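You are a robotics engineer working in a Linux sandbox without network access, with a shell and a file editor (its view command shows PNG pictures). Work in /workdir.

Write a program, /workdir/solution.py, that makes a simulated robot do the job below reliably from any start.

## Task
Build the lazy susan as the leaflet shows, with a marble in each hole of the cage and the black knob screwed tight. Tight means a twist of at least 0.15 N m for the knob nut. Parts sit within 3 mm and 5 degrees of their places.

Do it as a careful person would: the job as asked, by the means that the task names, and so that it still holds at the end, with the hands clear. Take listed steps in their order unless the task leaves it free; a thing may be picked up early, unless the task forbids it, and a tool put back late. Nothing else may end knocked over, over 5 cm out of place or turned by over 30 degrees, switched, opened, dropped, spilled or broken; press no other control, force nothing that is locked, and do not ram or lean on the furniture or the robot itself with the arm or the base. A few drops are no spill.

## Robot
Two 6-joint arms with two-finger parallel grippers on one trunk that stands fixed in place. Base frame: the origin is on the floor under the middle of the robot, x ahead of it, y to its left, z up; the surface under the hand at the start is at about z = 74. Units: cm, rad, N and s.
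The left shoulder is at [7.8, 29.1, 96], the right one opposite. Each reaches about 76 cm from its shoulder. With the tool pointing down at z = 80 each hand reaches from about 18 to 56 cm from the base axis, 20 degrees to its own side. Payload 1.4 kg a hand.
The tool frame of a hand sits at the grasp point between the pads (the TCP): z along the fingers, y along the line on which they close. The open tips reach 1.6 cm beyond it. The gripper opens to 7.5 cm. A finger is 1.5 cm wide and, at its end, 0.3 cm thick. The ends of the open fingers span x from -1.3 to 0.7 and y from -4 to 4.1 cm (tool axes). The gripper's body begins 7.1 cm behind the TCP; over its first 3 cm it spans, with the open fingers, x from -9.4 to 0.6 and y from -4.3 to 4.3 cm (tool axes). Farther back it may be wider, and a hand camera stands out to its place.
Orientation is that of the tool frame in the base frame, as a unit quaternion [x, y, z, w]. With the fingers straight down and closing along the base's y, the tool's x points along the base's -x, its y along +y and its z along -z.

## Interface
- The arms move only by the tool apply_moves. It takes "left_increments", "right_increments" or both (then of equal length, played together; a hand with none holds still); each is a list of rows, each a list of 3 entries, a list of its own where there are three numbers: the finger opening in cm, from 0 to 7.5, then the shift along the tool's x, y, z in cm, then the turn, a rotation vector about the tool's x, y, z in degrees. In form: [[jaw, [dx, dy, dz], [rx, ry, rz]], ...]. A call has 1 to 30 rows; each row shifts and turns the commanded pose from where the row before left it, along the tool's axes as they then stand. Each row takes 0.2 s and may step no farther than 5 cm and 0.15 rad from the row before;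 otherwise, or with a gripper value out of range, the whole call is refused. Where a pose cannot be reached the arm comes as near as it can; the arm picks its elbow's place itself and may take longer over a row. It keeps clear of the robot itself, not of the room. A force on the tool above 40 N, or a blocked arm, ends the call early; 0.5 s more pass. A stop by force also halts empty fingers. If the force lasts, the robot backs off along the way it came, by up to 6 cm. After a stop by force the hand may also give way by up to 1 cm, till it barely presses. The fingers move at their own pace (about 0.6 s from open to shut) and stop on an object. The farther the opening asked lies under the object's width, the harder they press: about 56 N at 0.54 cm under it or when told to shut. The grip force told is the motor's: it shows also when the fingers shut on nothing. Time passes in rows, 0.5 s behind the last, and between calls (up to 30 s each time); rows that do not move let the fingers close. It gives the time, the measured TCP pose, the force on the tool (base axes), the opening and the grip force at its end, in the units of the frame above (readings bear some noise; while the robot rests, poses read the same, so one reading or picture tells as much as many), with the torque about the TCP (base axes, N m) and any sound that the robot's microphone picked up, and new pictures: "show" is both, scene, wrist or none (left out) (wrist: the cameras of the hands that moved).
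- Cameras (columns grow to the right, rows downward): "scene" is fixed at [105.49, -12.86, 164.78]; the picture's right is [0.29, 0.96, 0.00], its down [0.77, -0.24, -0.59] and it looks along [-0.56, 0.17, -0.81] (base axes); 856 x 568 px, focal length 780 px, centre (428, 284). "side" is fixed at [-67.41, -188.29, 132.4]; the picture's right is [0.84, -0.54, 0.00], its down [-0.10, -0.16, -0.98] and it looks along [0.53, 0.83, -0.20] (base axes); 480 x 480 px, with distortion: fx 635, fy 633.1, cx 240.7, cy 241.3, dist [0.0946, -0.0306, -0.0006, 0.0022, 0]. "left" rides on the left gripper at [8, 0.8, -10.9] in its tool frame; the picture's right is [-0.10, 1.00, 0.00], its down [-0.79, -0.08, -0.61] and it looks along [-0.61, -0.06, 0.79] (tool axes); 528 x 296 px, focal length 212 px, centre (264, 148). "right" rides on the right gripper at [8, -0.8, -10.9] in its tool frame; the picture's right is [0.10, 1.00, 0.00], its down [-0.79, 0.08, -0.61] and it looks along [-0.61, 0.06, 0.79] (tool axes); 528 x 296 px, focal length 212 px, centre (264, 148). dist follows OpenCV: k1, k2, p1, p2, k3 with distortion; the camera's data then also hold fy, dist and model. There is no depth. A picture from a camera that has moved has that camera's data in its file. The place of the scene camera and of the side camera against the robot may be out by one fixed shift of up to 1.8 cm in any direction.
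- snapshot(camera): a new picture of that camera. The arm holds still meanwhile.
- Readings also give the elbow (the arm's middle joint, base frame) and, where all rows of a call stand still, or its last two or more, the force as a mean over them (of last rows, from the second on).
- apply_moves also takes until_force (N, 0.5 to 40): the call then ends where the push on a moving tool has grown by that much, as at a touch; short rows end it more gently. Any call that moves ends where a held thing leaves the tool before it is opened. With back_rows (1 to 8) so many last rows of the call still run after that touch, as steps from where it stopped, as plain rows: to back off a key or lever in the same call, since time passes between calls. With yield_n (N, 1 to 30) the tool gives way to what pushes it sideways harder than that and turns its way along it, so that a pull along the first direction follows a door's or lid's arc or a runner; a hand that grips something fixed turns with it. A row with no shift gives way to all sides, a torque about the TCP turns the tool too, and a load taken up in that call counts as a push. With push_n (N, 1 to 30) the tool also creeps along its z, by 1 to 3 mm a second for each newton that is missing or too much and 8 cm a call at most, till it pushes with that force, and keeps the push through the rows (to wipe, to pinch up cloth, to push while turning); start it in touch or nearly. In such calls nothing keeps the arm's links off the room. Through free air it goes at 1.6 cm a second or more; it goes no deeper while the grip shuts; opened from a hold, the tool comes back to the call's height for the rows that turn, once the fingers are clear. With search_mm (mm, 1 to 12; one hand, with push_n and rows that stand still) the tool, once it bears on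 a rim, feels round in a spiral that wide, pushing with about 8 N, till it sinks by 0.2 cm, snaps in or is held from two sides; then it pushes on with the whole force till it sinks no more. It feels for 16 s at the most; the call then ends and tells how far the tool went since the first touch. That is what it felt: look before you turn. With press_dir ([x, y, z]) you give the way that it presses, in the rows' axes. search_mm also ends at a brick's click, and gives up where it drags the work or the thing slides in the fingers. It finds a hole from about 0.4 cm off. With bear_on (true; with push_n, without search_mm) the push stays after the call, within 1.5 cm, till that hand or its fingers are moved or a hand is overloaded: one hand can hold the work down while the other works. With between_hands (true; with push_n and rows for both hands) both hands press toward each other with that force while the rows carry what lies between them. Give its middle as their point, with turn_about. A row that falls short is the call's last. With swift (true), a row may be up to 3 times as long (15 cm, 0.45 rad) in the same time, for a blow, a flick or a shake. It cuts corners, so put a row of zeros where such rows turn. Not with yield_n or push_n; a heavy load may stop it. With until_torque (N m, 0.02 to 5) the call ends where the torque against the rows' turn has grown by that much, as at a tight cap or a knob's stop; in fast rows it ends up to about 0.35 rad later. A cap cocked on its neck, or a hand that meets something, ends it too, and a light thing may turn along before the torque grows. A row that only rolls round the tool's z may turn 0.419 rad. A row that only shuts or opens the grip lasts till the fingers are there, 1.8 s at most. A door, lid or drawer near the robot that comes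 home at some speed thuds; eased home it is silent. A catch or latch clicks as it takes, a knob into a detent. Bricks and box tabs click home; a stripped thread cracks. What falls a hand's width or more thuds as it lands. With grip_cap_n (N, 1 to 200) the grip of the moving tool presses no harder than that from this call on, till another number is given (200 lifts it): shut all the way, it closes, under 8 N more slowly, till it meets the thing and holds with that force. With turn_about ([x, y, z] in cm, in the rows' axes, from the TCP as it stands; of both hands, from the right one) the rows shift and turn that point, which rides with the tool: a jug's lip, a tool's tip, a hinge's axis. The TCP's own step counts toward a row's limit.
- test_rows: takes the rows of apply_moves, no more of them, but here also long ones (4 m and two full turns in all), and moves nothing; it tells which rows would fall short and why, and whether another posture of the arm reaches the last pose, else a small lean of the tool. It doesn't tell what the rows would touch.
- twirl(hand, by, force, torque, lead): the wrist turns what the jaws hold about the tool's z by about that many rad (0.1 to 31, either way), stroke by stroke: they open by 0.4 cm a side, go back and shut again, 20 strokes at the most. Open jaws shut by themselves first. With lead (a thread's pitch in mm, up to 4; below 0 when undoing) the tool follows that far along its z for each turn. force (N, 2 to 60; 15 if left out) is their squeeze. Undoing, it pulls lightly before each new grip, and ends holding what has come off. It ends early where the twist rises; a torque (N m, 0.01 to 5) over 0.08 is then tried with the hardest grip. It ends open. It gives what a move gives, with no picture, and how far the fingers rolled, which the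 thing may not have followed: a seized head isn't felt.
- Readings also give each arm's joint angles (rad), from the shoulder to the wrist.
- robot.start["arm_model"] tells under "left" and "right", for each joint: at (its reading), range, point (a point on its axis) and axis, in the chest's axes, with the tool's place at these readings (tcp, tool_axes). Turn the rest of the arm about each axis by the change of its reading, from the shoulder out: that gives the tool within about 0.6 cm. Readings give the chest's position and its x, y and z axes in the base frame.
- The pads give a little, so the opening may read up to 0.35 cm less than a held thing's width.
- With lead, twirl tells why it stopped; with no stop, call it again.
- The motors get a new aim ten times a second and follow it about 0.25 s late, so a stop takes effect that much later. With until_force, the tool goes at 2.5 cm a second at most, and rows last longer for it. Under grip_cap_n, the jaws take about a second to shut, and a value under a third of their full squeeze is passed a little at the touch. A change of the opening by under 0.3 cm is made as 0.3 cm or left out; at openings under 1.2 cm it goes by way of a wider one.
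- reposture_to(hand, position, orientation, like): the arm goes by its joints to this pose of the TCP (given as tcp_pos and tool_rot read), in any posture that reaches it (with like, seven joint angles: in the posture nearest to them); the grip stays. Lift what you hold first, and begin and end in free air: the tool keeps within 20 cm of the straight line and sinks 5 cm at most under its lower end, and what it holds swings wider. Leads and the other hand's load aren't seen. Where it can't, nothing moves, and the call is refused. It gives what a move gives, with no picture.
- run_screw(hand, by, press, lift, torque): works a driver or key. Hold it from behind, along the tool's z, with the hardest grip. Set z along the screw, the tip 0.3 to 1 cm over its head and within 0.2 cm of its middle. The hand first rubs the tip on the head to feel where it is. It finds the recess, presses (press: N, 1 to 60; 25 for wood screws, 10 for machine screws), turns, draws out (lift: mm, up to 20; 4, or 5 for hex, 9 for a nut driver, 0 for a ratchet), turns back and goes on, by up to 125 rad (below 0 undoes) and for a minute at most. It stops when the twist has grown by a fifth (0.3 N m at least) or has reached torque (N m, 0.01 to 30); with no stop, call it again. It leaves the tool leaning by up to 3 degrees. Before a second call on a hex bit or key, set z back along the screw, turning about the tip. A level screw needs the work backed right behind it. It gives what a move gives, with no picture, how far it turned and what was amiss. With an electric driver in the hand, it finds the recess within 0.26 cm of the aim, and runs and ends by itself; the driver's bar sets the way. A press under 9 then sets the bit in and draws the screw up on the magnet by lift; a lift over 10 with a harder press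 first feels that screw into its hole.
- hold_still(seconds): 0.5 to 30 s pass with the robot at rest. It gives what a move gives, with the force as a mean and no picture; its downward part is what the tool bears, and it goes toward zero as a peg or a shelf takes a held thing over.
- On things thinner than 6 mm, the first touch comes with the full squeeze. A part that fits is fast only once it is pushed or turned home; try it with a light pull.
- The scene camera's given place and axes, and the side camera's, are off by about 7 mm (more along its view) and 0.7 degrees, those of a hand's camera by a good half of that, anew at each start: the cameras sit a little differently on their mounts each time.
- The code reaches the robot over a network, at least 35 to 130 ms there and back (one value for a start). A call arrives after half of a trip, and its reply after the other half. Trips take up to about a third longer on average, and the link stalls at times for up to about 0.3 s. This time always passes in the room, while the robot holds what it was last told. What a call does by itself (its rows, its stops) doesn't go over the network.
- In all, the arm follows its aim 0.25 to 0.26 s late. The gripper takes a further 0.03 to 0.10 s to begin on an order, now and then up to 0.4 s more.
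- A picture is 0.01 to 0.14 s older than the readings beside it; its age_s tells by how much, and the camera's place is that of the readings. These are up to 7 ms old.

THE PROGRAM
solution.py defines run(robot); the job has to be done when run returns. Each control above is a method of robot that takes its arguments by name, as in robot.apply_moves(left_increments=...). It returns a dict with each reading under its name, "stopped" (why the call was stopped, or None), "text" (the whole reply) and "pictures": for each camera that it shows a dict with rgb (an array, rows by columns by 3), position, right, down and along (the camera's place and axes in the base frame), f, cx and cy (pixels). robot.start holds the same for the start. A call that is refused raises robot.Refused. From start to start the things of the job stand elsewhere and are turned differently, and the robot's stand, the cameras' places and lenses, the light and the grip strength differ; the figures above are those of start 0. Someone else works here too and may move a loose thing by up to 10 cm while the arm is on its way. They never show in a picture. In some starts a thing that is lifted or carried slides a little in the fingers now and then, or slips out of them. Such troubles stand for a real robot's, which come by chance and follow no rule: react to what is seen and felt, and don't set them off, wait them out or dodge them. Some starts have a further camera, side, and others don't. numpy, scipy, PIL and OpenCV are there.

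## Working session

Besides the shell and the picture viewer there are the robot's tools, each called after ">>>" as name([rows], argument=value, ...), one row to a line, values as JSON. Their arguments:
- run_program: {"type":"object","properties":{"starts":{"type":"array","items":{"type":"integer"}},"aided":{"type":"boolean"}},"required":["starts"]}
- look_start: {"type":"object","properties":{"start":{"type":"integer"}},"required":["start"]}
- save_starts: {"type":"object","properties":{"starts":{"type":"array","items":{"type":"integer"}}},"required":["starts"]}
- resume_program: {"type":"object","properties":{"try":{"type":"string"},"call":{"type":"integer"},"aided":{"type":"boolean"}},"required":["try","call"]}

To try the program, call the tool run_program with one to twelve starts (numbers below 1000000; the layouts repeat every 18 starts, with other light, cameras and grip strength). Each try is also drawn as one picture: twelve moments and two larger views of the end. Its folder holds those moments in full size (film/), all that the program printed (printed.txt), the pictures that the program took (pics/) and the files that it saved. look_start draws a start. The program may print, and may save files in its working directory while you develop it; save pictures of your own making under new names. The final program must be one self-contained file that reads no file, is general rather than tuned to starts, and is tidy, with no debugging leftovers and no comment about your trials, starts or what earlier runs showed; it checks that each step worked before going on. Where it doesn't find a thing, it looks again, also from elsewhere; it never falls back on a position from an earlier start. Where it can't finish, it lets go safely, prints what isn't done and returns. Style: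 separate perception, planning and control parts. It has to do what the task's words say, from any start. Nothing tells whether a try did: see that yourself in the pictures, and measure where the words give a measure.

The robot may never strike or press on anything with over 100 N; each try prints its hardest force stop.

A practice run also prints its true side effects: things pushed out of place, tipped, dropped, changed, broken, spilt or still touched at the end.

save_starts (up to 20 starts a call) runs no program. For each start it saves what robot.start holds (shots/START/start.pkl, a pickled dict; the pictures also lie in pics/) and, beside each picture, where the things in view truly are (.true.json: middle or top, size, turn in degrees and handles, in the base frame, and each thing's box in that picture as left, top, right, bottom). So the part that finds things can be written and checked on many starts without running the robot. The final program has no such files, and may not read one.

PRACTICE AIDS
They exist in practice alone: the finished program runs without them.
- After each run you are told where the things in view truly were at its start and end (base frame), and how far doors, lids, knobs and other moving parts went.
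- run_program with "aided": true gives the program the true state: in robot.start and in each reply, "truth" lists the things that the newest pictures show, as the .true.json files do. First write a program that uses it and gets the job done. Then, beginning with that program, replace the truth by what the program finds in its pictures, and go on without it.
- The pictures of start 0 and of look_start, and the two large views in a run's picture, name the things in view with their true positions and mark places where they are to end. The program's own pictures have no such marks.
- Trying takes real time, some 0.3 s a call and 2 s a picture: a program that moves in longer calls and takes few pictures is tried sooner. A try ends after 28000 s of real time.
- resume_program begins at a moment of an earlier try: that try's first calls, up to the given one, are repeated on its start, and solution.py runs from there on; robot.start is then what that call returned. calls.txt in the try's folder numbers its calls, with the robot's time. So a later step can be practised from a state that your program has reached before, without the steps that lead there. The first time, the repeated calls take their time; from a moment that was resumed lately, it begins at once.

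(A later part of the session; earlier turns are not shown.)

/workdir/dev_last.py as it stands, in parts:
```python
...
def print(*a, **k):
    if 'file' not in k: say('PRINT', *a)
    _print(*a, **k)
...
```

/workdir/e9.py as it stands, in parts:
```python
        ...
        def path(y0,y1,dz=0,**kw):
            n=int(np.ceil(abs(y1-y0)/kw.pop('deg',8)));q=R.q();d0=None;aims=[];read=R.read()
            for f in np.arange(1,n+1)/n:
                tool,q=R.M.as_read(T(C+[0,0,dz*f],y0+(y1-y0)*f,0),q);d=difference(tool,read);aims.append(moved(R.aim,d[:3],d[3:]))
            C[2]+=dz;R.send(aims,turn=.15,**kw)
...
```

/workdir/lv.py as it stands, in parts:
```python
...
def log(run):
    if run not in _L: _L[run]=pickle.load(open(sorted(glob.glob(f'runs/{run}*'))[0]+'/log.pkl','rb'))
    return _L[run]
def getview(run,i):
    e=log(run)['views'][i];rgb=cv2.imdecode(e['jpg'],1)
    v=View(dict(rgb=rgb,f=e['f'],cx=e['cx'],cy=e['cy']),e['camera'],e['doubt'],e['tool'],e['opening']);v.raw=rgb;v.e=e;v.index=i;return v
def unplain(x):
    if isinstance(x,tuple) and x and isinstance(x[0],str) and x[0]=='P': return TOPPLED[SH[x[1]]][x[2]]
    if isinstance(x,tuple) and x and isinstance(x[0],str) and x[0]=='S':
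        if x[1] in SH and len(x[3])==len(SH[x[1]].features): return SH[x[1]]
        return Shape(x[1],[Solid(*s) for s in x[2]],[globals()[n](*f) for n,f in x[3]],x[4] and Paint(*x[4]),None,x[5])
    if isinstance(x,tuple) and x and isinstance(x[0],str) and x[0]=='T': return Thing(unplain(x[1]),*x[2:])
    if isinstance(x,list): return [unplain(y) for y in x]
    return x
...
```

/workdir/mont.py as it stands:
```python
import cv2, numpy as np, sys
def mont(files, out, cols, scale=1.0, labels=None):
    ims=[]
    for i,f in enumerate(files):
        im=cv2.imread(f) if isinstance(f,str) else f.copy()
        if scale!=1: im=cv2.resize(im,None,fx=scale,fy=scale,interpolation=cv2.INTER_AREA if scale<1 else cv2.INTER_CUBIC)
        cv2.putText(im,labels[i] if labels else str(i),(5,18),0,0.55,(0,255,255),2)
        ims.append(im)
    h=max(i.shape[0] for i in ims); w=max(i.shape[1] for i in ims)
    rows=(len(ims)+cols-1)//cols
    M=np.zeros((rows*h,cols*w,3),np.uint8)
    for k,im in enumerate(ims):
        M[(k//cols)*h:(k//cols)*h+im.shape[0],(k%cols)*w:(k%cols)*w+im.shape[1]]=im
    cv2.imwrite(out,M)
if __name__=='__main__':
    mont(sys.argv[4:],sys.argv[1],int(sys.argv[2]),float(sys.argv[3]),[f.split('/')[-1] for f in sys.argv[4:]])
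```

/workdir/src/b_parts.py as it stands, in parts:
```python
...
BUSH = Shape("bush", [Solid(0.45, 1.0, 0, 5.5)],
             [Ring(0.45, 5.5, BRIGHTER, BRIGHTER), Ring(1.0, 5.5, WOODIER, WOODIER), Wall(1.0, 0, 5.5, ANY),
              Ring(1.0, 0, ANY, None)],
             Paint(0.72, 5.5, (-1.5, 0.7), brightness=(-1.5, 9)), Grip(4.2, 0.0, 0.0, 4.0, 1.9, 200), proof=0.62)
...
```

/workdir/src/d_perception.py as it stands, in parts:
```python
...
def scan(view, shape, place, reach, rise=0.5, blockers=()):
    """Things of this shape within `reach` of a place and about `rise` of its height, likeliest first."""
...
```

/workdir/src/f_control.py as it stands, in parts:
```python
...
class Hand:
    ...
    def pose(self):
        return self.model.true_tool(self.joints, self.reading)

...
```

```bash
cd /workdir; cat t10.py; cat lv.py; cat s.sh; cat x_three.py x_cock.py; cat build.py; ls runs 2>/dev/null | tail -12; ls | head -150
```

```text
from lv import *
ims=[]
for run,i in [('054_start4028',50),('054_start4028',51),('054_start4028',56),('054_start7016',51),('054_start3025',51)]:
    v=getview(run,i)
    for n,a,k,r in fits(run,i):
        if n not in('recognise','find_again'): continue
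        th=a[0]
        cov=th.covariance+v.doubt_at(th.pose[:3,3])
        fit=locate(v,th.shape,th.pose,cov)
        paint=th.shape.paint
        pts=apply(fit.pose, paint.radius * circle(ALONG_X, ALONG_Y, 1, 0.5)[0] + paint.z * UP)
        print(run,i,n,fit.support,fit.pose[:3,3]-th.pose[:3,3],painted(v,th.shape,fit.pose),np.median(v.colours(pts),1),v.shows(pts).mean(), th.shape.radius/v.pixel_size(fit.pose[:3,3]))
        ims.append(zoom(v,fit,[fit],400,half=60))
mont(ims,'v/lv.png',3,1,['']*len(ims))
import pickle,glob,time,json,sys
exec(''.join(open(f).read() for f in sorted(glob.glob('src/*.py'))))
from mont import mont
np.set_printoptions(precision=2,suppress=True,linewidth=200)
SH={s.name:s for s in (BASE,BUSH,CAGE,MARBLE,TOP,WASHER,KNOB)}
NAMES={'turntable base':BASE,'bush':BUSH,'marble cage':CAGE,'marble':MARBLE,'turntable top':TOP,'thick washer':WASHER,'knob nut':KNOB}
_L={}
def log(run):
    if run not in _L: _L[run]=pickle.load(open(sorted(glob.glob(f'runs/{run}*'))[0]+'/log.pkl','rb'))
    return _L[run]
def getview(run,i):
    e=log(run)['views'][i];rgb=cv2.imdecode(e['jpg'],1)
    v=View(dict(rgb=rgb,f=e['f'],cx=e['cx'],cy=e['cy']),e['camera'],e['doubt'],e['tool'],e['opening']);v.raw=rgb;v.e=e;v.index=i;return v
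def unplain(x):
    if isinstance(x,tuple) and x and isinstance(x[0],str) and x[0]=='P': return TOPPLED[SH[x[1]]][x[2]]
    if isinstance(x,tuple) and x and isinstance(x[0],str) and x[0]=='S':
        if x[1] in SH and len(x[3])==len(SH[x[1]].features): return SH[x[1]]
        return Shape(x[1],[Solid(*s) for s in x[2]],[globals()[n](*f) for n,f in x[3]],x[4] and Paint(*x[4]),None,x[5])
    if isinstance(x,tuple) and x and isinstance(x[0],str) and x[0]=='T': return Thing(unplain(x[1]),*x[2:])
    if isinstance(x,list): return [unplain(y) for y in x]
    return x
def fits(run,i): return [(n,unplain(a),{q:unplain(x) for q,x in k.items()},unplain(r)) for j,n,a,k,r in log(run)['fits'] if j==i]
def truepose(t): return upright(np.array(t['centre'])-[0,0,t['size'][2]/2],t['yaw']*DEG)
def overlay(v,things,c=None,half=None,w=528,h=None,gain=1.0):
    if c is None: z=w/528;h=int(296*z);A=np.array([[z,0,0.],[0,z,0]])
    else: z=w/2/half;h=h or int(w*.8);A=np.array([[z,0,w/2-z*c[0]],[0,z,h/2-z*c[1]]])
    im=cv2.warpAffine(np.uint8(255*(v.raw[:,:,::-1]/255.)**gain),A,(w,h),flags=cv2.INTER_CUBIC)
    for t in things:
        o,px,n=v.edges(t.shape,t.pose,2.5,());k=v.shows(o.points,t.shape.silhouette);o,px,n=subset(o,k),px[k],n[k]
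        if len(px):
            off,con=v.find_edges(px,n,o.tones,1.5)
            for p,f,k in zip(px,off,con): cv2.circle(im,tuple(np.int32(np.round(A@np.r_[p,1]))),1 if z>1.5 else 0,(0,255,0) if abs(f)<.8 and k>.05 else (0,0,255),-1)
    return im
def results(run,i):
    v=getview(run,i);out=[]
    for n,a,k,r in fits(run,i):
        for x in (r if isinstance(r,list) else [r] if r else []):
            out.append(x._replace(pose=v.tool@x.pose) if n=='measure_load' else x)
    return v,out
def zoom(v,t,things,w=400,half=None,gain=1.0):
    c=v.project(apply(t.pose,[0,0,t.shape.height/2]));half=half or min(max(26,1.35*max(t.shape.radius,t.shape.height/1.6)/v.pixel_size(t.pose[:3,3])),230)
    return overlay(v,things,c,half,w,gain=gain)
if __name__=='__main__':
    # lv.py run mode cols idx...   mode: f full, z zoom on last fit, r raw zoom
    run,mode,cols=sys.argv[1:4];ims=[];labs=[]
    for s in sys.argv[4:]:
        r,i=s.split(':') if ':' in s else (run,s)
        v,ts=results(r,int(i))
        ims.append(overlay(v,ts,w=int(mode[1:] or 528)) if mode[0]=='f' or not ts else zoom(v,ts[-1],ts if mode[0]=='z' else [],int(mode[1:] or 400)));labs.append(s+' '+v.e['tag'][:24])
    H=max(i.shape[0] for i in ims);W=max(i.shape[1] for i in ims)
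    ims=[cv2.copyMakeBorder(i,0,H-i.shape[0],0,W-i.shape[1],0) for i in ims]
    mont(ims,'v/lv.png',int(cols),1,labs)
#!/bin/bash
# s.sh run from to [width] : log lines of calls from..to
f=$(ls -d /workdir/runs/$1* | head -1)/say.txt
awk -v a=$2 -v b=$3 '{c=substr($2,2)+0; if (c>=a && c<=b) print}' $f | grep -v 'EXTRA\|LOOK' | sed -E 's/ +/ /g; s/\[ /[/g; s/ \]/]/g; s/<(attempt|repeat|fill_cage|add_marble|run|add)//g; s/^ ?[0-9.]+ //' | cut -c1-${4:-170}
_steps=Job.steps
Job.steps=lambda s:_steps(s)[:3]
# stop after the cage; first cage insertion is left cocked on the bush
_ph=Job.press_home
def _p(s,hand):
    if hand.load.shape is CAGE and not getattr(s,'cocked',0):
        s.cocked=1
        out=hand.model.outward(s.stack.pose[:3,3])
        s.lift_off(hand)
        hand.creep(0.45*out)
        hand.nudge(0*UP,9*DEG*np.cross(UP,out))
        for _ in range(9):
            if hand.push>26 or s.foot_height(hand)<6.3: break
            hand.creep(-0.25*UP)
        say('COCK h %.2f'%s.foot_height(hand),hand.push); s.review_load(hand)
        s.release(hand); return
    _ph(s,hand)
Job.press_home=_p
_steps=Job.steps
Job.steps=lambda s:_steps(s)[:3]
import glob,sys
code=''.join(open(f).read() for f in sorted(glob.glob('src/*.py')))
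if 'final' not in sys.argv: code+='\n\n'+open('dev.py').read()
for a in sys.argv[1:]:
    if a.endswith('.py'): code+='\n\n'+open(a).read()
open('solution.py','w').write(code);compile(code,'solution.py','exec');print(len(code.split('\n')),'lines')
052_start7016
052_start7018
052_start7019
053_start3013
053_start4017
053_start4031
053_start7019
054_start3025
054_start4028
054_start7016
054_start7018
054_start7019
b1.py
b2.py
b3.py
ba.pkl
ba.py
ba2.pkl
ba2.py
ba3.py
bd.py
build.py
cal0.py
cal0_data.py
cand.py
dev.py
dev_last.py
e1.py
e2.py
e3.py
e4.py
e5.py
e6.py
e7.py
e8.py
e9.py
ed.py
ev.sh
fb.py
final_a.py
final_b.py
final_c.py
fitshape.py
fm.py
j1.py
jt.py
kin.py
ld.py
lv.py
ml.pkl
mm.sh
mock.py
mock2.py
mont.py
mt.py
mt2.pkl
mt2.py
op.py
op2.py
op3.py
p1.py
p2.py
p3.py
p4.py
peek.py
pics
pj.py
pm.pkl
pm.py
pv.py
pw.py
r20.py
reach_knob.py
rf.py
runs
s.sh
sc.py
shots
show.sh
six.py
sl.py
sol_023_dev.py
solution.py
src
src_025
src_028
src_031
src_036
src_039
src_049
st.py
st10.py
st11.py
st12.py
st13.py
st14.py
st15.py
st16.py
st2.py
st3.py
st4.py
st5.py
st6.py
st7.py
st8.py
st9.py
start0
t1.py
t10.py
t2.py
t3.py
t4.py
t5.py
t6.py
t7.py
t8.py
t9.py
t_lib.py
t_ml.py
t_slide.py
te.py
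tl.py
tp.py
ts.py
ts2.py
ts3.py
ts4.py
ts5.py
ts6.py
ts7.py
v
vis.py
w1.py
w2.py
w3.py
w4.py
w5.py
w6.py
watch.pkl
watch_rows.pkl
wb.pkl
wb.py
x2.py
x_catch.py
x_cock.py
x_drop.py
x_five.py
x_ledge.py
x_rim.py
x_short.py
x_skew.py
x_three.py
x_true.py
xlib.py
z1.py
z2.py
```

```bash
cd /workdir; for r in 054_start7016 054_start7018 054_start7019 054_start3025 054_start4028; do echo == $r; cat runs/$r/printed.txt | cut -c1-200 | tail -8; grep -n 'COCK\|Trying\|MISHAP' runs/$r/say.txt | cut -c1-160; done; cat dev.py | head -90
```

```text
== 054_start7016
Trying again: the fingers didn't close on the cage.
The lazy susan is built.
453: 443.6 c277 COCK h 6.20 26.2
500: 475.3 c298 PRINT Trying again: the fingers didn't close on the cage.
== 054_start7018
Trying again: the cage slipped out of the fingers.
The lazy susan is built.
344: 327.5 c180 PRINT Trying again: the cage slipped out of the fingers.
453: 429.2 c246 COCK h 6.27 27.5
== 054_start7019
The lazy susan is built.
382: 373.2 c218 COCK h 6.25 17.8
== 054_start3025
The lazy susan is built.
486: 470.8 c286 COCK h 6.25 23.3
== 054_start4028
Trying again: the bush is no longer where it was.
Trying again: the bush is no longer where it was.
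Trying again: the bush is no longer where it was.
Trying again: the bush is no longer where it was.
Trying again: the bush is no longer where it was.
Trying again: the bush is no longer where it was.
Stopped: 6 attempts weren't enough. Not done: the bush on the bolt, the cage on the bush.
339: 341.1 c188 PRINT Trying again: the bush is no longer where it was.
362: 364.6 c202 PRINT Trying again: the bush is no longer where it was.
385: 388.1 c216 PRINT Trying again: the bush is no longer where it was.
408: 411.7 c230 PRINT Trying again: the bush is no longer where it was.
431: 435.2 c244 PRINT Trying again: the bush is no longer where it was.
454: 458.8 c258 PRINT Trying again: the bush is no longer where it was.
# ---- development hooks
import pickle, sys, time, traceback
np.set_printoptions(precision=2, suppress=True, linewidth=220)
_NAMES = {'base': 'turntable base', 'stack': 'turntable base', 'bush': 'bush', 'cage': 'marble cage', 'marble': 'marble', 'top': 'turntable top', 'washer': 'thick washer', 'knob': 'knob nut'}
_D = dict(views=[], fits=[], truth=[], t=0, calls=0, depth=0, job=None)
_F = open('say.txt', 'w')
def say(*a): print('%6.1f c%d' % (_D['t'], _D['calls']), *a, file=_F, flush=True)
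def _caller(skip=('send', 'nudge', 'follow', 'w', '_caller', 'apply_moves', '<lambda>', '<genexpr>', '<listcomp>'), n=3):
    return '<'.join([f.name for f in traceback.extract_stack()[::-1] if f.name not in skip][:n])
def _truth(shape, pose, T=None):
    ts = [t for t in (T or _D['truth']) if t['name'] == _NAMES.get(shape.name)]
    if not ts: return ''
    h = 9.6 if shape.name == 'stack' else shape.height
    c = apply(pose, [0, 0, h / 2]); t = min(ts, key=lambda t: np.linalg.norm(c - t['centre']))
    return 'err %s tilt %s/%.1f' % (c - t['centre'], t['tilt'], lean_of(pose) / DEG)
class _Robot:
    def __init__(s, r): s.r = r; s.start = r.start; s.Refused = r.Refused
    def apply_moves(s, **kw):
        rep = s.r.apply_moves(**kw); side = 'left' if 'left_increments' in kw else 'right'; rows = kw[side + '_increments']
        _D['t'] = rep['time_s']; _D['calls'] += 1
        if rep.get('pictures') and 'truth' in rep: _D['truth'] = rep['truth']
        h = [h for h in _D['job'].hands if h.side == side][0]; old = h.reply; h.reply = rep
        extra = [l for l in rep['text'].split('\n') if not l.startswith(('left_', 'right_', 'chest', 'time', 'right j', 'left j', 'truth', 'taken'))]
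        P = h.pose
        say(' .', side[0], _caller(), 'n', len(rows), 'p', P[:3, 3], 'yt %.0f %.0f' % (yaw_of(P) / DEG, np.arccos(-P[2, 2]) / DEG), 'lag', difference(h.reading, h.aim)[:3], 'F', np.array(rep[side + '_ft_force']), 'Tz', rep[side + '_torque'][2], 'w', rep[side + '_grip_width'], ' '.join(extra)[:300])
        extra = [l for l in extra if not l.startswith('stops so far')]
        if extra: say('EXTRA', ' | '.join(extra)[:400])
        h.reply = old
        return rep
_look = Hand.look
def look(s, *a, **k):
    v = _look(s, *a, **k); p = s.reply['pictures'][s.side]; v.index = len(_D['views'])
    _D['views'].append(dict(jpg=cv2.imencode('.png', p['rgb'])[1], f=p['f'], cx=p['cx'], cy=p['cy'], camera=v.camera, doubt=v.doubt, tool=v.tool, opening=v.opening, side=s.side, truth=s.reply.get('truth'), tag=_caller(('look', '_caller')), t=_D['t'], call=_D['calls'], joints=s.joints, reading=s.reading))
    say('LOOK', v.index, s.side, _D['views'][-1]['tag']); return v
Hand.look = look
def _plain(x):
    if isinstance(x, Toppled): return ('P', x.name, TOPPLED[BUSH if x.name == 'bush' else KNOB].index(x))
    if isinstance(x, Shape): return ('S', x.name, [tuple(s) for s in x.solids], [(type(f).__name__, tuple(f)) for f in x.features], x.paint and tuple(x.paint), x.silhouette)
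    if isinstance(x, Thing): return ('T', _plain(x.shape), *x[1:])
    if isinstance(x, (list, tuple)): return [_plain(y) for y in x]
    return None if callable(x) else x
def _wrap(name):
    f = globals()[name]
    def w(view, *a, **k):
        _D['depth'] += 1; t0 = time.process_time()
        try: r = f(view, *a, **k)
        finally: _D['depth'] -= 1
        if (_D['depth'] == 0 or name == 'scan') and not _D.get('quiet'):
            _D['fits'].append((view.index, name, _plain(a), {q: _plain(x) for q, x in k.items()}, _plain(r)))
            sh = a[0] if isinstance(a[0], Shape) else a[0].shape
            if not r and name != 'scan': say('FIT', view.index, name, sh.name, 'NONE')
            for x in (r if isinstance(r, list) else [r] if r else []):
                P = view.tool @ x.pose if name == 'measure_load' else x.pose
                say('FIT', view.index, name, sh.name + ('~%.0f' % (heading(P[:3, 0]) / DEG) if isinstance(sh, Toppled) and sh.tops[0][0] else '~~' if isinstance(sh, Toppled) else ''), P[:3, 3], 'sup %.2f' % x.support, 'sd', np.sqrt(np.diag(x.covariance))[:3], _truth(sh, P), ('moved %s %s' % (difference(x.pose, a[0].pose)[:3], difference(x.pose, a[0].pose)[3:] / DEG)) if name == 'measure_load' else '', '%.1fs' % (time.process_time() - t0))
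        return r
    globals()[name] = w
for _n in ('recognise', 'scan', 'find_again', 'measure_load'): _wrap(_n)
_init = Job.__init__
def _jinit(s, r): _init(s, r); _D['job'] = s
Job.__init__ = _jinit
_print = print
def print(*a, **k):
    if 'file' not in k: say('PRINT', *a)
    _print(*a, **k)
_run = run
def run(robot):
    t0 = time.time()
    try: _run(_Robot(robot))
    except Exception: say(traceback.format_exc()); _print(traceback.format_exc()[-600:])
    finally:
        say('END real %.0f cpu %.0f views %d' % (time.time() - t0, time.process_time(), len(_D['views'])))
        for h in _D['job'].hands: say('ERRORS', h.side, h.model.errors[:10] / DEG, h.model.errors[10:13], h.model.errors[13:16] / DEG, h.model.errors[16:19], h.model.errors[19:] / DEG, h.model.origin, difference(h.model.mount, h.given_mount)[:3])
        pickle.dump(dict(views=_D['views'], fits=_D['fits']), open('log.pkl', 'wb'))
_fs = find_stance
def find_stance(views, part, place):
    t0 = time.process_time(); _D['depth'] += 1; _D['quiet'] = True
    try: r = _fs(views, part, place)
    finally: _D['depth'] -= 1; _D['quiet'] = False
    _D['fits'].append((-1, 'stance', [v.index for v in views], dict(part=part.name, place=place), _plain(r)))
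    ts = [t for v in views for t in _D['views'][v.index]['truth'] or [] if t['name'] == _NAMES[part.name]]
    say('STANCE', [v.index for v in views], part.name, 'at', place, 'NONE' if not r else '%d %s hd %.0f lean %.0f sup %.2f' % (stances(part).index(r.shape), r.pose[:3, 3], heading(r.pose[:3, 0]) / DEG, lean_of(r.pose) / DEG, r.support), ts and 'true %s tilt %s' % (ts[0]['centre'], ts[0]['tilt']), '%.1fs' % (time.process_time() - t0))
    return r
```

```bash
cd /workdir; ./s.sh 054_start7016 268 345 190
```

```text
c268 . r advance<probe<thread n 2 p [29.76 -4.65 83.22] yt 47 27 lag [-0.42 -0.13 -0.08] F [-1. -1.2 1.5] Tz 0.02 w 3.69 
c269 . r creep<lift_off<_p n 2 p [29.69 -4.82 83.5] yt 47 28 lag [-0.47 -0.27 -0.31] F [3.1 4.7 -3.] Tz 0.0 w 3.69 
c270 . r creep<_p n 2 p [29.93 -4.53 83.66] yt 47 28 lag [-0.52 -0.3 -0.15] F [-3.7 -4.4 -1.] Tz 0.03 w 3.69 
c271 . r _p n 3 p [30.36 -4.25 83.53] yt 47 19 lag [-0.43 -0.37 -0.05] F [-5. -5.6 -1.4] Tz 0.02 w 3.69 
c272 . r creep<_p n 2 p [30.3 -4.27 83.33] yt 47 18 lag [-0.5 -0.42 0.02] F [-0.4 0.6 0.3] Tz 0.02 w 3.69 
c273 . r creep<_p n 2 p [30.31 -4.29 83.18] yt 47 18 lag [-0.5 -0.45 0.13] F [-5.8 -5.2 5.5] Tz 0.06 w 3.69 
c274 . r creep<_p n 2 p [30.3 -4.3 83.11] yt 46 17 lag [-0.53 -0.47 0.33] F [-5.2 -3.9 12.9] Tz 0.0 w 3.69 
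c275 . r creep<_p n 2 p [30.31 -4.3 83.] yt 46 17 lag [-0.54 -0.48 0.48] F [-5.7 -5.1 17.2] Tz 0.0 w 3.69 
c276 . r creep<_p n 2 p [30.32 -4.29 82.93] yt 46 17 lag [-0.55 -0.49 0.67] F [-5.1 -4.5 23.8] Tz 0.0 w 3.69 
c277 . r creep<_p n 2 p [30.23 -4.24 82.82] yt 47 16 lag [-0.65 -0.46 0.82] F [-3. -3.1 26.2] Tz 0.06 w 3.69 
c277 COCK h 6.20 26.2
c278 . r look<look<review_load n 1 p [30.23 -4.24 82.82] yt 47 16 lag [-0.65 -0.46 0.82] F [-2.9 -3.7 25.7] Tz -0.01 w 3.69 
c278 FIT 60 measure_load cage [30.09 -4.39 80.36] sup 0.86 sd [0. 0. 0.01] err [1.87 0.01 -0.18] tilt 15/15.6 moved [0.11 -0.01 -0.07] [0.01 4.15 -0.85] 0.2s
c279 . r ease<release<_p n 2 p [30.28 -4.21 82.95] yt 47 17 lag [-0.59 -0.43 0.45] F [-4.7 -4.9 16.3] Tz 0.05 w 3.69 
c280 . r ease<release<_p n 2 p [30.31 -4.18 83.02] yt 47 17 lag [-0.57 -0.4 0.15] F [-2.5 -2.9 8.3] Tz -0.01 w 3.69 
c281 . r ease<release<_p n 2 p [30.34 -4.2 83.04] yt 46 17 lag [-0.53 -0.42 0.] F [-5.3 -4.2 5.2] Tz 0.04 w 3.69 
c282 . r ease<release<_p n 2 p [30.37 -4.22 83.06] yt 46 17 lag [-0.5 -0.43 -0.06] F [-4.9 -4.6 2.3] Tz 0.04 w 3.69 
c283 . r open<release<_p n 3 p [30.61 -4. 83.15] yt 46 17 lag [-0.26 -0.21 0.01] F [-2.8 -3.9 0.3] Tz 0.03 w 5.98 
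c284 . r move<release<_p n 4 p [30.85 -3.81 85.41] yt 46 18 lag [-0.02 -0.01 -0.24] F [0.1 0.7 -3.6] Tz 0.0 w 5.98 
c285 . r travel<look_on_post n 5 p [28.18 -7.57 89.73] yt 47 8 lag [0.18 -0.06 -0.12] F [0. 1.8 -3.1] Tz -0.06 w 5.98 
c286 . r look<look<look_on_post n 1 p [28.17 -7.58 89.74] yt 47 8 lag [0.17 -0.07 -0.11] F [-0.5 1.4 -2.5] Tz -0.03 w 5.98 
c286 FIT 61 recognise cage NONE
c286 FIT 61 recognise cage NONE
c286 FIT 61 recognise cage NONE
c286 FIT 61 recognise cage NONE
c286 FIT 61 recognise cage NONE
c286 FIT 61 recognise cage NONE
c286 FIT 61 recognise cage NONE
c286 FIT 61 recognise cage NONE
c286 FIT 61 recognise cage NONE
c286 FIT 61 find_again stack NONE
c287 . r travel<rest<work_with n 14 p [26.39 -37.43 97.03] yt 50 21 lag [-0.44 -0.1 -0.09] F [-2.2 2.8 -2.6] Tz -0.06 w 5.98 
c288 . l open<look_on_post n 3 p [26.95 28.9 96.99] yt -73 22 lag [0.1 0.05 -0.14] F [-2.2 -0.3 -0.5] Tz 0.03 w 6.01 
c289 . l travel<look_on_post n 14 p [28.15 -1.09 90.4] yt -56 9 lag [-0.07 -0.18 0.] F [-3.5 5.7 -1.6] Tz -0.06 w 6.01 
c290 . l look<look<look_on_post n 1 p [28.14 -1.09 90.4] yt -56 9 lag [-0.08 -0.18 0.] F [-3.6 5.5 -0.6] Tz -0.04 w 6.01 
c290 FIT 62 recognise cage NONE
c290 FIT 62 recognise cage NONE
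c290 FIT 62 recognise cage NONE
c290 FIT 62 recognise cage [30.01 -4.2 80.51] sup 0.97 sd [0.01 0.01 0.02] err [1.78 0.21 -0.03] tilt 16/15.6 0.1s
c290 FIT 62 recognise cage [30.01 -4.2 80.51] sup 0.97 sd [0.01 0.01 0.02] err [1.78 0.21 -0.02] tilt 16/15.6 0.1s
c290 FIT 62 recognise cage [30.01 -4.2 80.52] sup 0.97 sd [0.01 0.01 0.02] err [1.78 0.21 -0.02] tilt 16/15.6 0.1s
c290 FIT 62 recognise cage [30.01 -4.2 80.52] sup 0.97 sd [0.01 0.01 0.02] err [1.78 0.21 -0.02] tilt 16/15.6 0.1s
c290 FIT 62 recognise cage NONE
c290 FIT 62 recognise cage NONE
c291 . l move<grasp n 5 p [30.18 -3.82 86.33] yt -55 0 lag [-0.14 -0.17 0.03] F [-5.3 6.5 -1.3] Tz -0.03 w 6.01 
c292 . l look<look<grasp n 1 p [30.17 -3.78 86.33] yt -55 0 lag [-0.15 -0.12 0.03] F [-5.2 6.7 -0.8] Tz -0.03 w 6.01 
c292 FIT 63 recognise cage [30.03 -4.07 80.51] sup 0.92 sd [0. 0.01 0.01] err [1.8 0.34 -0.03] tilt 16/16.0 0.1s
c293 . l creep<settle<grasp n 3 p [30.17 -3.97 85.89] yt -55 1 lag [-0.01 -0.09 0.01] F [-5.1 6.8 0.1] Tz -0.03 w 6.01 
c294 . l advance<grasp n 4 p [29.98 -3.91 85.33] yt -55 1 lag [-0.1 0.01 0.25] F [-1.1 1.3 1.8] Tz -0.03 w 6.01 
c295 . l advance<grasp n 4 p [30.03 -4.02 84.52] yt -55 1 lag [-0.07 -0.03 0.24] F [-0.2 0.5 2.] Tz -0.04 w 6.01 
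c296 . l advance<grasp n 4 p [30. -3.94 83.63] yt -55 1 lag [-0.08 0.04 0.15] F [0. 1.7 3.] Tz -0.02 w 6.01 
c297 . l advance<grasp n 3 p [30.04 -4.04 83.04] yt -55 1 lag [-0.04 -0. 0.16] F [-1.3 1.7 1.2] Tz -0.07 w 6.01 
c298 . l shut<grasp n 3 p [29.99 -4.12 83.09] yt -55 1 lag [-0.09 -0.08 0.21] F [4.9 -6.5 6.3] Tz 0.0 w 0.73 
c298 PRINT Trying again: the fingers didn't close on the cage.
c299 . l open<let_go n 3 p [29.98 -4.11 83.13] yt -55 1 lag [-0.1 -0.07 0.25] F [1.1 -1.2 1.2] Tz 0.01 w 6.53 
c300 . l let_go n 4 p [29.96 -4.07 84.41] yt -55 1 lag [-0.12 -0.02 -0.46] F [0.4 -0.2 -2.6] Tz 0.0 w 6.53 
c301 . l let_go n 2 p [30.01 -4.11 86.25] yt -55 1 lag [-0.06 -0.05 -0.47] F [0.7 -0.8 -3.6] Tz 0.01 w 6.53 
c302 . l travel<rest<work_with n 15 p [26.98 28.76 97.19] yt -73 21 lag [-0.07 0.11 -0.29] F [0.1 0.7 -3.2] Tz 0.06 w 6.53 
c303 . r travel<look_on_post n 14 p [28.33 -7.3 89.76] yt 48 9 lag [-0.1 0.13 0.04] F [-3.5 -3.5 -1.2] Tz 0.05 w 5.98 
c304 . r look<look<look_on_post n 1 p [28.34 -7.3 89.76] yt 48 9 lag [-0.1 0.13 0.04] F [-3.9 -3.8 -1.4] Tz 0.09 w 5.98 
c304 FIT 64 recognise cage NONE
c304 FIT 64 recognise cage [30.22 -4.24 79.45] sup 1.00 sd [0.01 0.01 0.02] err [1.96 0.11 0.14] tilt 4/3.8 0.1s
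c304 FIT 64 recognise cage [30.22 -4.24 79.45] sup 1.00 sd [0.01 0.01 0.02] err [1.96 0.11 0.15] tilt 4/3.8 0.1s
c304 FIT 64 recognise cage [30.22 -4.24 79.45] sup 1.00 sd [0.01 0.01 0.02] err [1.96 0.11 0.15] tilt 4/3.8 0.1s
c304 FIT 64 recognise cage [30.22 -4.24 79.45] sup 1.00 sd [0.01 0.01 0.02] err [1.96 0.11 0.15] tilt 4/3.8 0.1s
c304 FIT 64 recognise cage [30.22 -4.25 79.46] sup 1.00 sd [0.01 0.01 0.02] err [1.96 0.11 0.16] tilt 4/3.8 0.1s
c304 FIT 64 recognise cage NONE
c304 FIT 64 recognise cage NONE
c304 FIT 64 recognise cage NONE
c305 . r move<grasp n 5 p [30.39 -4.16 85.3] yt 47 0 lag [0.04 0.18 0.04] F [-4.7 -4.3 0.2] Tz 0.04 w 5.98 
c306 . r look<look<grasp n 1 p [30.36 -4.21 85.29] yt 47 0 lag [0.01 0.13 0.04] F [-4.1 -4.1 0.5] Tz 0.07 w 5.98 
c306 FIT 65 recognise cage [30.15 -4.29 79.43] sup 0.96 sd [0. 0. 0.01] err [1.9 0.06 0.12] tilt 4/3.9 0.1s
c307 . r creep<settle<grasp n 3 p [30.14 -4.35 84.87] yt 47 1 lag [-0. 0.09 0.1] F [-0.9 -3.3 1.7] Tz 0.07 w 5.98 
c308 . r advance<grasp n 4 p [29.96 -4.47 84.04] yt 47 1 lag [-0.17 -0.04 0.09] F [-2.6 -3.7 1.] Tz 0.06 w 5.98 
c309 . r advance<grasp n 4 p [30.08 -4.36 83.32] yt 47 1 lag [-0.16 -0.01 0.15] F [0.9 0.6 2.7] Tz -0.01 w 5.98 
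c310 . r advance<grasp n 4 p [30.1 -4.32 82.49] yt 47 0 lag [-0.17 0.01 0.12] F [-0.8 -0.8 2.8] Tz 0.02 w 5.98 
c311 . r advance<grasp n 3 p [30.08 -4.31 82.03] yt 47 0 lag [-0.2 0.03 0.21] F [0.1 -0.2 2.5] Tz 0.03 w 5.98 
c312 . r advance<grasp n 2 p [30.04 -4.29 81.77] yt 47 1 lag [-0.27 0.06 0.04] F [-3.2 -4. 1.5] Tz 0.05 w 5.98 
c313 . r shut<grasp n 3 p [30.08 -4.3 81.79] yt 47 1 lag [-0.23 0.05 0.06] F [2.5 1.9 2.] Tz -0.01 w 3.69 
c314 . r look<look<review_load n 1 p [30.08 -4.3 81.79] yt 47 1 lag [-0.23 0.05 0.06] F [1.4 1.6 1.6] Tz 0.03 w 3.69 
c314 FIT 66 measure_load cage [30.16 -4.24 79.41] sup 0.89 sd [0. 0. 0.01] err [1.89 0.11 0.11] tilt 4/3.6 moved [-0.04 -0.01 0.02] [0.66 3.49 -0.06] 0.2s
c315 . r advance<press_home<_p n 3 p [30.09 -4.36 81.69] yt 47 1 lag [-0.22 -0.01 0.46] F [3.5 4.1 11.2] Tz 0.03 w 3.69 
c316 . r advance<press_home<_p n 3 p [30.05 -4.4 81.56] yt 47 1 lag [-0.25 -0.09 0.83] F [1.2 1.1 18.7] Tz 0.03 w 3.69 
c317 . r advance<press_home<_p n 3 p [30.02 -4.34 81.07] yt 47 1 lag [-0.29 -0.09 0.84] F [0.8 -1. 18.2] Tz 0.02 w 3.69 
c318 . r advance<press_home<_p n 3 p [30.06 -4.39 80.62] yt 47 1 lag [-0.29 -0.16 0.9] F [-0.1 0.6 18.9] Tz 0.05 w 3.69 
c319 . r advance<press_home<_p n 3 p [30.03 -4.35 80.13] yt 47 1 lag [-0.33 -0.18 0.92] F [1.4 0.7 18.2] Tz 0.04 w 3.69 
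c320 . r advance<press_home<_p n 3 p [30.01 -4.34 79.56] yt 47 1 lag [-0.39 -0.2 0.85] F [1.5 -0.1 19.1] Tz 0.05 w 3.69 
c321 . r advance<press_home<_p n 3 p [30.04 -4.38 79.07] yt 47 1 lag [-0.4 -0.27 0.85] F [1.6 1.4 19.] Tz 0.03 w 3.69 
c322 . r advance<press_home<_p n 2 p [30.02 -4.35 78.84] yt 47 1 lag [-0.45 -0.29 0.93] F [-0.3 -1.1 20.1] Tz -0.01 w 3.69 
c323 . r advance<press_home<_p n 2 p [30.04 -4.36 78.53] yt 47 1 lag [-0.47 -0.34 0.93] F [-0.8 -1.6 20.1] Tz 0.0 w 3.69 
c324 . r advance<press_home<_p n 2 p [30.03 -4.39 78.34] yt 47 2 lag [-0.51 -0.41 1.03] F [1.4 -0.7 21.4] Tz -0.03 w 3.69 
c325 . r advance<press_home<_p n 2 p [30.01 -4.39 78.31] yt 47 1 lag [-0.56 -0.48 1.09] F [2.2 0.2 22.1] Tz -0.04 w 3.69 
c326 . r ease<release<press_home n 2 p [30.06 -4.35 78.38] yt 47 1 lag [-0.51 -0.45 0.66] F [0.1 -0.7 14.1] Tz 0.02 w 3.69 
c327 . r ease<release<press_home n 2 p [30.06 -4.36 78.41] yt 47 1 lag [-0.51 -0.45 0.38] F [-0.7 -1.6 9.9] Tz 0.0 w 3.69 
c328 . r ease<release<press_home n 2 p [30.07 -4.33 78.45] yt 47 1 lag [-0.5 -0.43 0.21] F [-1.4 -2.9 4.6] Tz 0.02 w 3.69 
c329 . r open<release<press_home n 3 p [30.47 -4.68 78.54] yt 47 2 lag [-0.1 -0.77 0.27] F [5.2 0.7 6.4] Tz -0.04 w 5.95 
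c330 . r move<release<press_home n 4 p [30.52 -4.05 80.44] yt 47 1 lag [-0.05 -0.14 -0.35] F [0.4 0.6 -4.1] Tz 0.07 w 5.98 
c331 . r travel<look_on_post n 7 p [27.79 -7.56 89.68] yt 46 7 lag [-0.28 -0.24 -0.14] F [3.8 4.5 -0.1] Tz -0.02 w 5.98 
c332 . r look<look<look_on_post n 1 p [27.8 -7.55 89.67] yt 46 7 lag [-0.27 -0.23 -0.15] F [2.8 3.9 0.4] Tz -0.02 w 5.98 
c332 FIT 67 recognise cage [30.25 -4.23 76.23] sup 0.96 sd [0.01 0.01 0.03] err [1.95 0.07 0.13] tilt 0/0.1 0.1s
c332 FIT 67 recognise cage [30.25 -4.23 76.23] sup 0.96 sd [0.01 0.01 0.02] err [1.95 0.07 0.13] tilt 0/0.1 0.1s
c332 FIT 67 recognise cage [30.25 -4.23 76.23] sup 0.96 sd [0.01 0.01 0.02] err [1.95 0.06 0.13] tilt 0/0.1 0.1s
c332 FIT 67 recognise cage NONE
c332 FIT 67 recognise cage NONE
c332 FIT 67 recognise cage NONE
c332 FIT 67 recognise cage NONE
c332 FIT 67 recognise cage NONE
c332 FIT 67 recognise cage NONE
c332 PRINT The lazy susan is built.
c333 . r travel<rest<withdraw n 14 p [26.81 -37.21 97.05] yt 51 22 lag [-0.44 -0.21 -0.11] F [-3.8 1.1 -2.] Tz -0.08 w 5.98 
c333 END real 588 cpu 61 views 68
c333 ERRORS right [-0.01 0.33 -0.05 -4.09 1.66 0.37 0.03 -0.04 0.55 0.42] [-0.02 0.04 -0.08] [-0.12 0.16 -0.08] [-0. 0. 0.] [-0.02 -0.84 -0.] [0. 0. 0.] [0.05 0.25 0.1]
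c333 ERRORS left [0. -0.25 0.21 -0.15 1.91 0.26 0.07 0.07 0.51 0.22] [-0.03 0.03 -0.02] [-0.2 0.1 -0.05] [-0. 0. -0.05] [-0.27 -0.73 -0.] [1.64 -0.18 0.] [-0.27 -0.53 0.54]
```

```bash
cd /workdir; python t10.py; cat pm.py | head -40; ls -la pm.pkl; grep -c . /dev/null; ls runs | wc -l; ls runs/*/log.pkl | wc -l
```

```text
054_start4028 50 find_again 0.9034620541606591 [ 0.18  0.   -0.3 ] [ True] [-0.44 -0.06 -0.21] 1.0 8.735800272450614
054_start4028 51 recognise 0.8939871458929914 [-0.07  0.04  0.24] [False] [-0.65 -0.04 -1.69] 1.0 11.058735939318657
054_start4028 56 recognise 0.8625788502397398 [-0.01  0.03  0.26] [False] [-0.63 -0.04 -1.53] 1.0 11.04264555082069
054_start7016 51 recognise 0.9710151705252277 [ 0.06  0.13 -0.02] [ True] [-0.31 -0.01  0.49] 1.0 10.602258104808952
054_start3025 51 recognise 0.9567967899244876 [0.01 0.16 0.09] [ True] [-0.3   0.03  0.39] 1.0 10.840772851043932
"""paint margins over logged fits"""
from lv import *
import os
from multiprocessing import Pool
def one(run):
    L=log(run);out={}
    for j,n,a,k,r in L['fits']:
        r=unplain(r)
        for x in (r if isinstance(r,list) else [r] if r else []):
            if x.shape.name not in SH or x.support<0.8 or n=='scan' and x.support<0.9: continue
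            v=getview(run,j);sh=SH[x.shape.name];pose=v.tool@x.pose if n=='measure_load' else x.pose
            p=sh.paint;pts=apply(pose,p.radius*circle(ALONG_X,ALONG_Y,1,.5)[0]+p.z*UP);s=v.shows(pts)
            if s.sum()<4: continue
            c=v.colours(pts)[:,s]
            out.setdefault((sh.name,v.e.get('side','?')),[]).append(np.r_[np.percentile(c,40,axis=1),np.percentile(c,60,axis=1)])
    return run,out
if __name__=='__main__':
    runs=[os.path.basename(d) for p in sys.argv[1:] for d in sorted(glob.glob(f'runs/{p}*'))]
    res=Pool(8).map(one,runs);pickle.dump(res,open('pm.pkl','wb'))
-rw-r--r-- 1 agent agent 259113 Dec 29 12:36 pm.pkl
0
253
169
```

```bash
cd /workdir; nproc; cat > t11.py <<'E'
"""false bush sightings with a looser brightness bound"""
from lv import *
import os
from multiprocessing import Pool
def one(run):
    L=log(run);out=[]
    for j,n,a,k,r in L['fits']:
        if n!='scan': continue
        a=unplain(a)
        if a[0] is not BUSH: continue
        v=getview(run,j);k={q:unplain(x) for q,x in k.items()}
        res=[]
        for b in (-1.5,-2.3):
            BUSH.paint=BUSH.paint._replace(brightness=(b,9))
            res.append([(round(t.support,2),t.pose[:3,3].round(1).tolist()) for t in scan(v,*a,**k)])
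        if len(res[0])!=len(res[1]): out.append((j,res))
    return run,out
if __name__=='__main__':
    runs=[os.path.basename(d) for p in sys.argv[1:] for d in sorted(glob.glob(f'runs/{p}*')) if os.path.exists(d+'/log.pkl')]
    for run,out in Pool(8).map(one,runs):
        for o in out: print(run,o)
    print(len(runs))
E
time python t11.py 026 027 028 054 2>&1 | cut -c1-220 | tail -40
```

```text
2
026_start2020 (37, [[], [(np.float64(0.68), [78.9, -5.4, 74.6])]])
026_start2029 (42, [[(np.float64(0.82), [66.3, -38.2, 74.3]), (np.float64(0.72), [93.6, -45.5, 74.8])], [(np.float64(0.82), [66.3, -38.2, 74.3]), (np.float64(0.73), [81.1, 0.7, 74.6]), (np.float64(0.72), [93.6, -45.5, 74
027_start3012 (38, [[], [(np.float64(0.66), [71.4, 66.0, 74.4])]])
028_start3021 (60, [[(np.float64(0.65), [66.3, -32.3, 74.4])], [(np.float64(0.65), [66.3, -32.3, 74.4]), (np.float64(0.62), [74.2, -28.7, 74.4])]])
028_start3021 (62, [[], [(np.float64(0.82), [36.7, -44.0, 74.4])]])
054_start4028 (38, [[(np.float64(0.72), [66.2, 45.9, 74.5]), (np.float64(0.64), [27.5, 66.8, 74.5])], [(np.float64(0.72), [66.2, 45.9, 74.5]), (np.float64(0.72), [67.3, 46.0, 73.6]), (np.float64(0.64), [27.5, 66.8, 74.5]
054_start7018 (39, [[], [(np.float64(0.85), [15.3, 44.4, 74.5])]])
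054_start7019 (38, [[], [(np.float64(0.77), [29.2, 2.6, 74.4])]])
41
real	3m49.928s
user	7m9.831s
sys	0m2.876s
```

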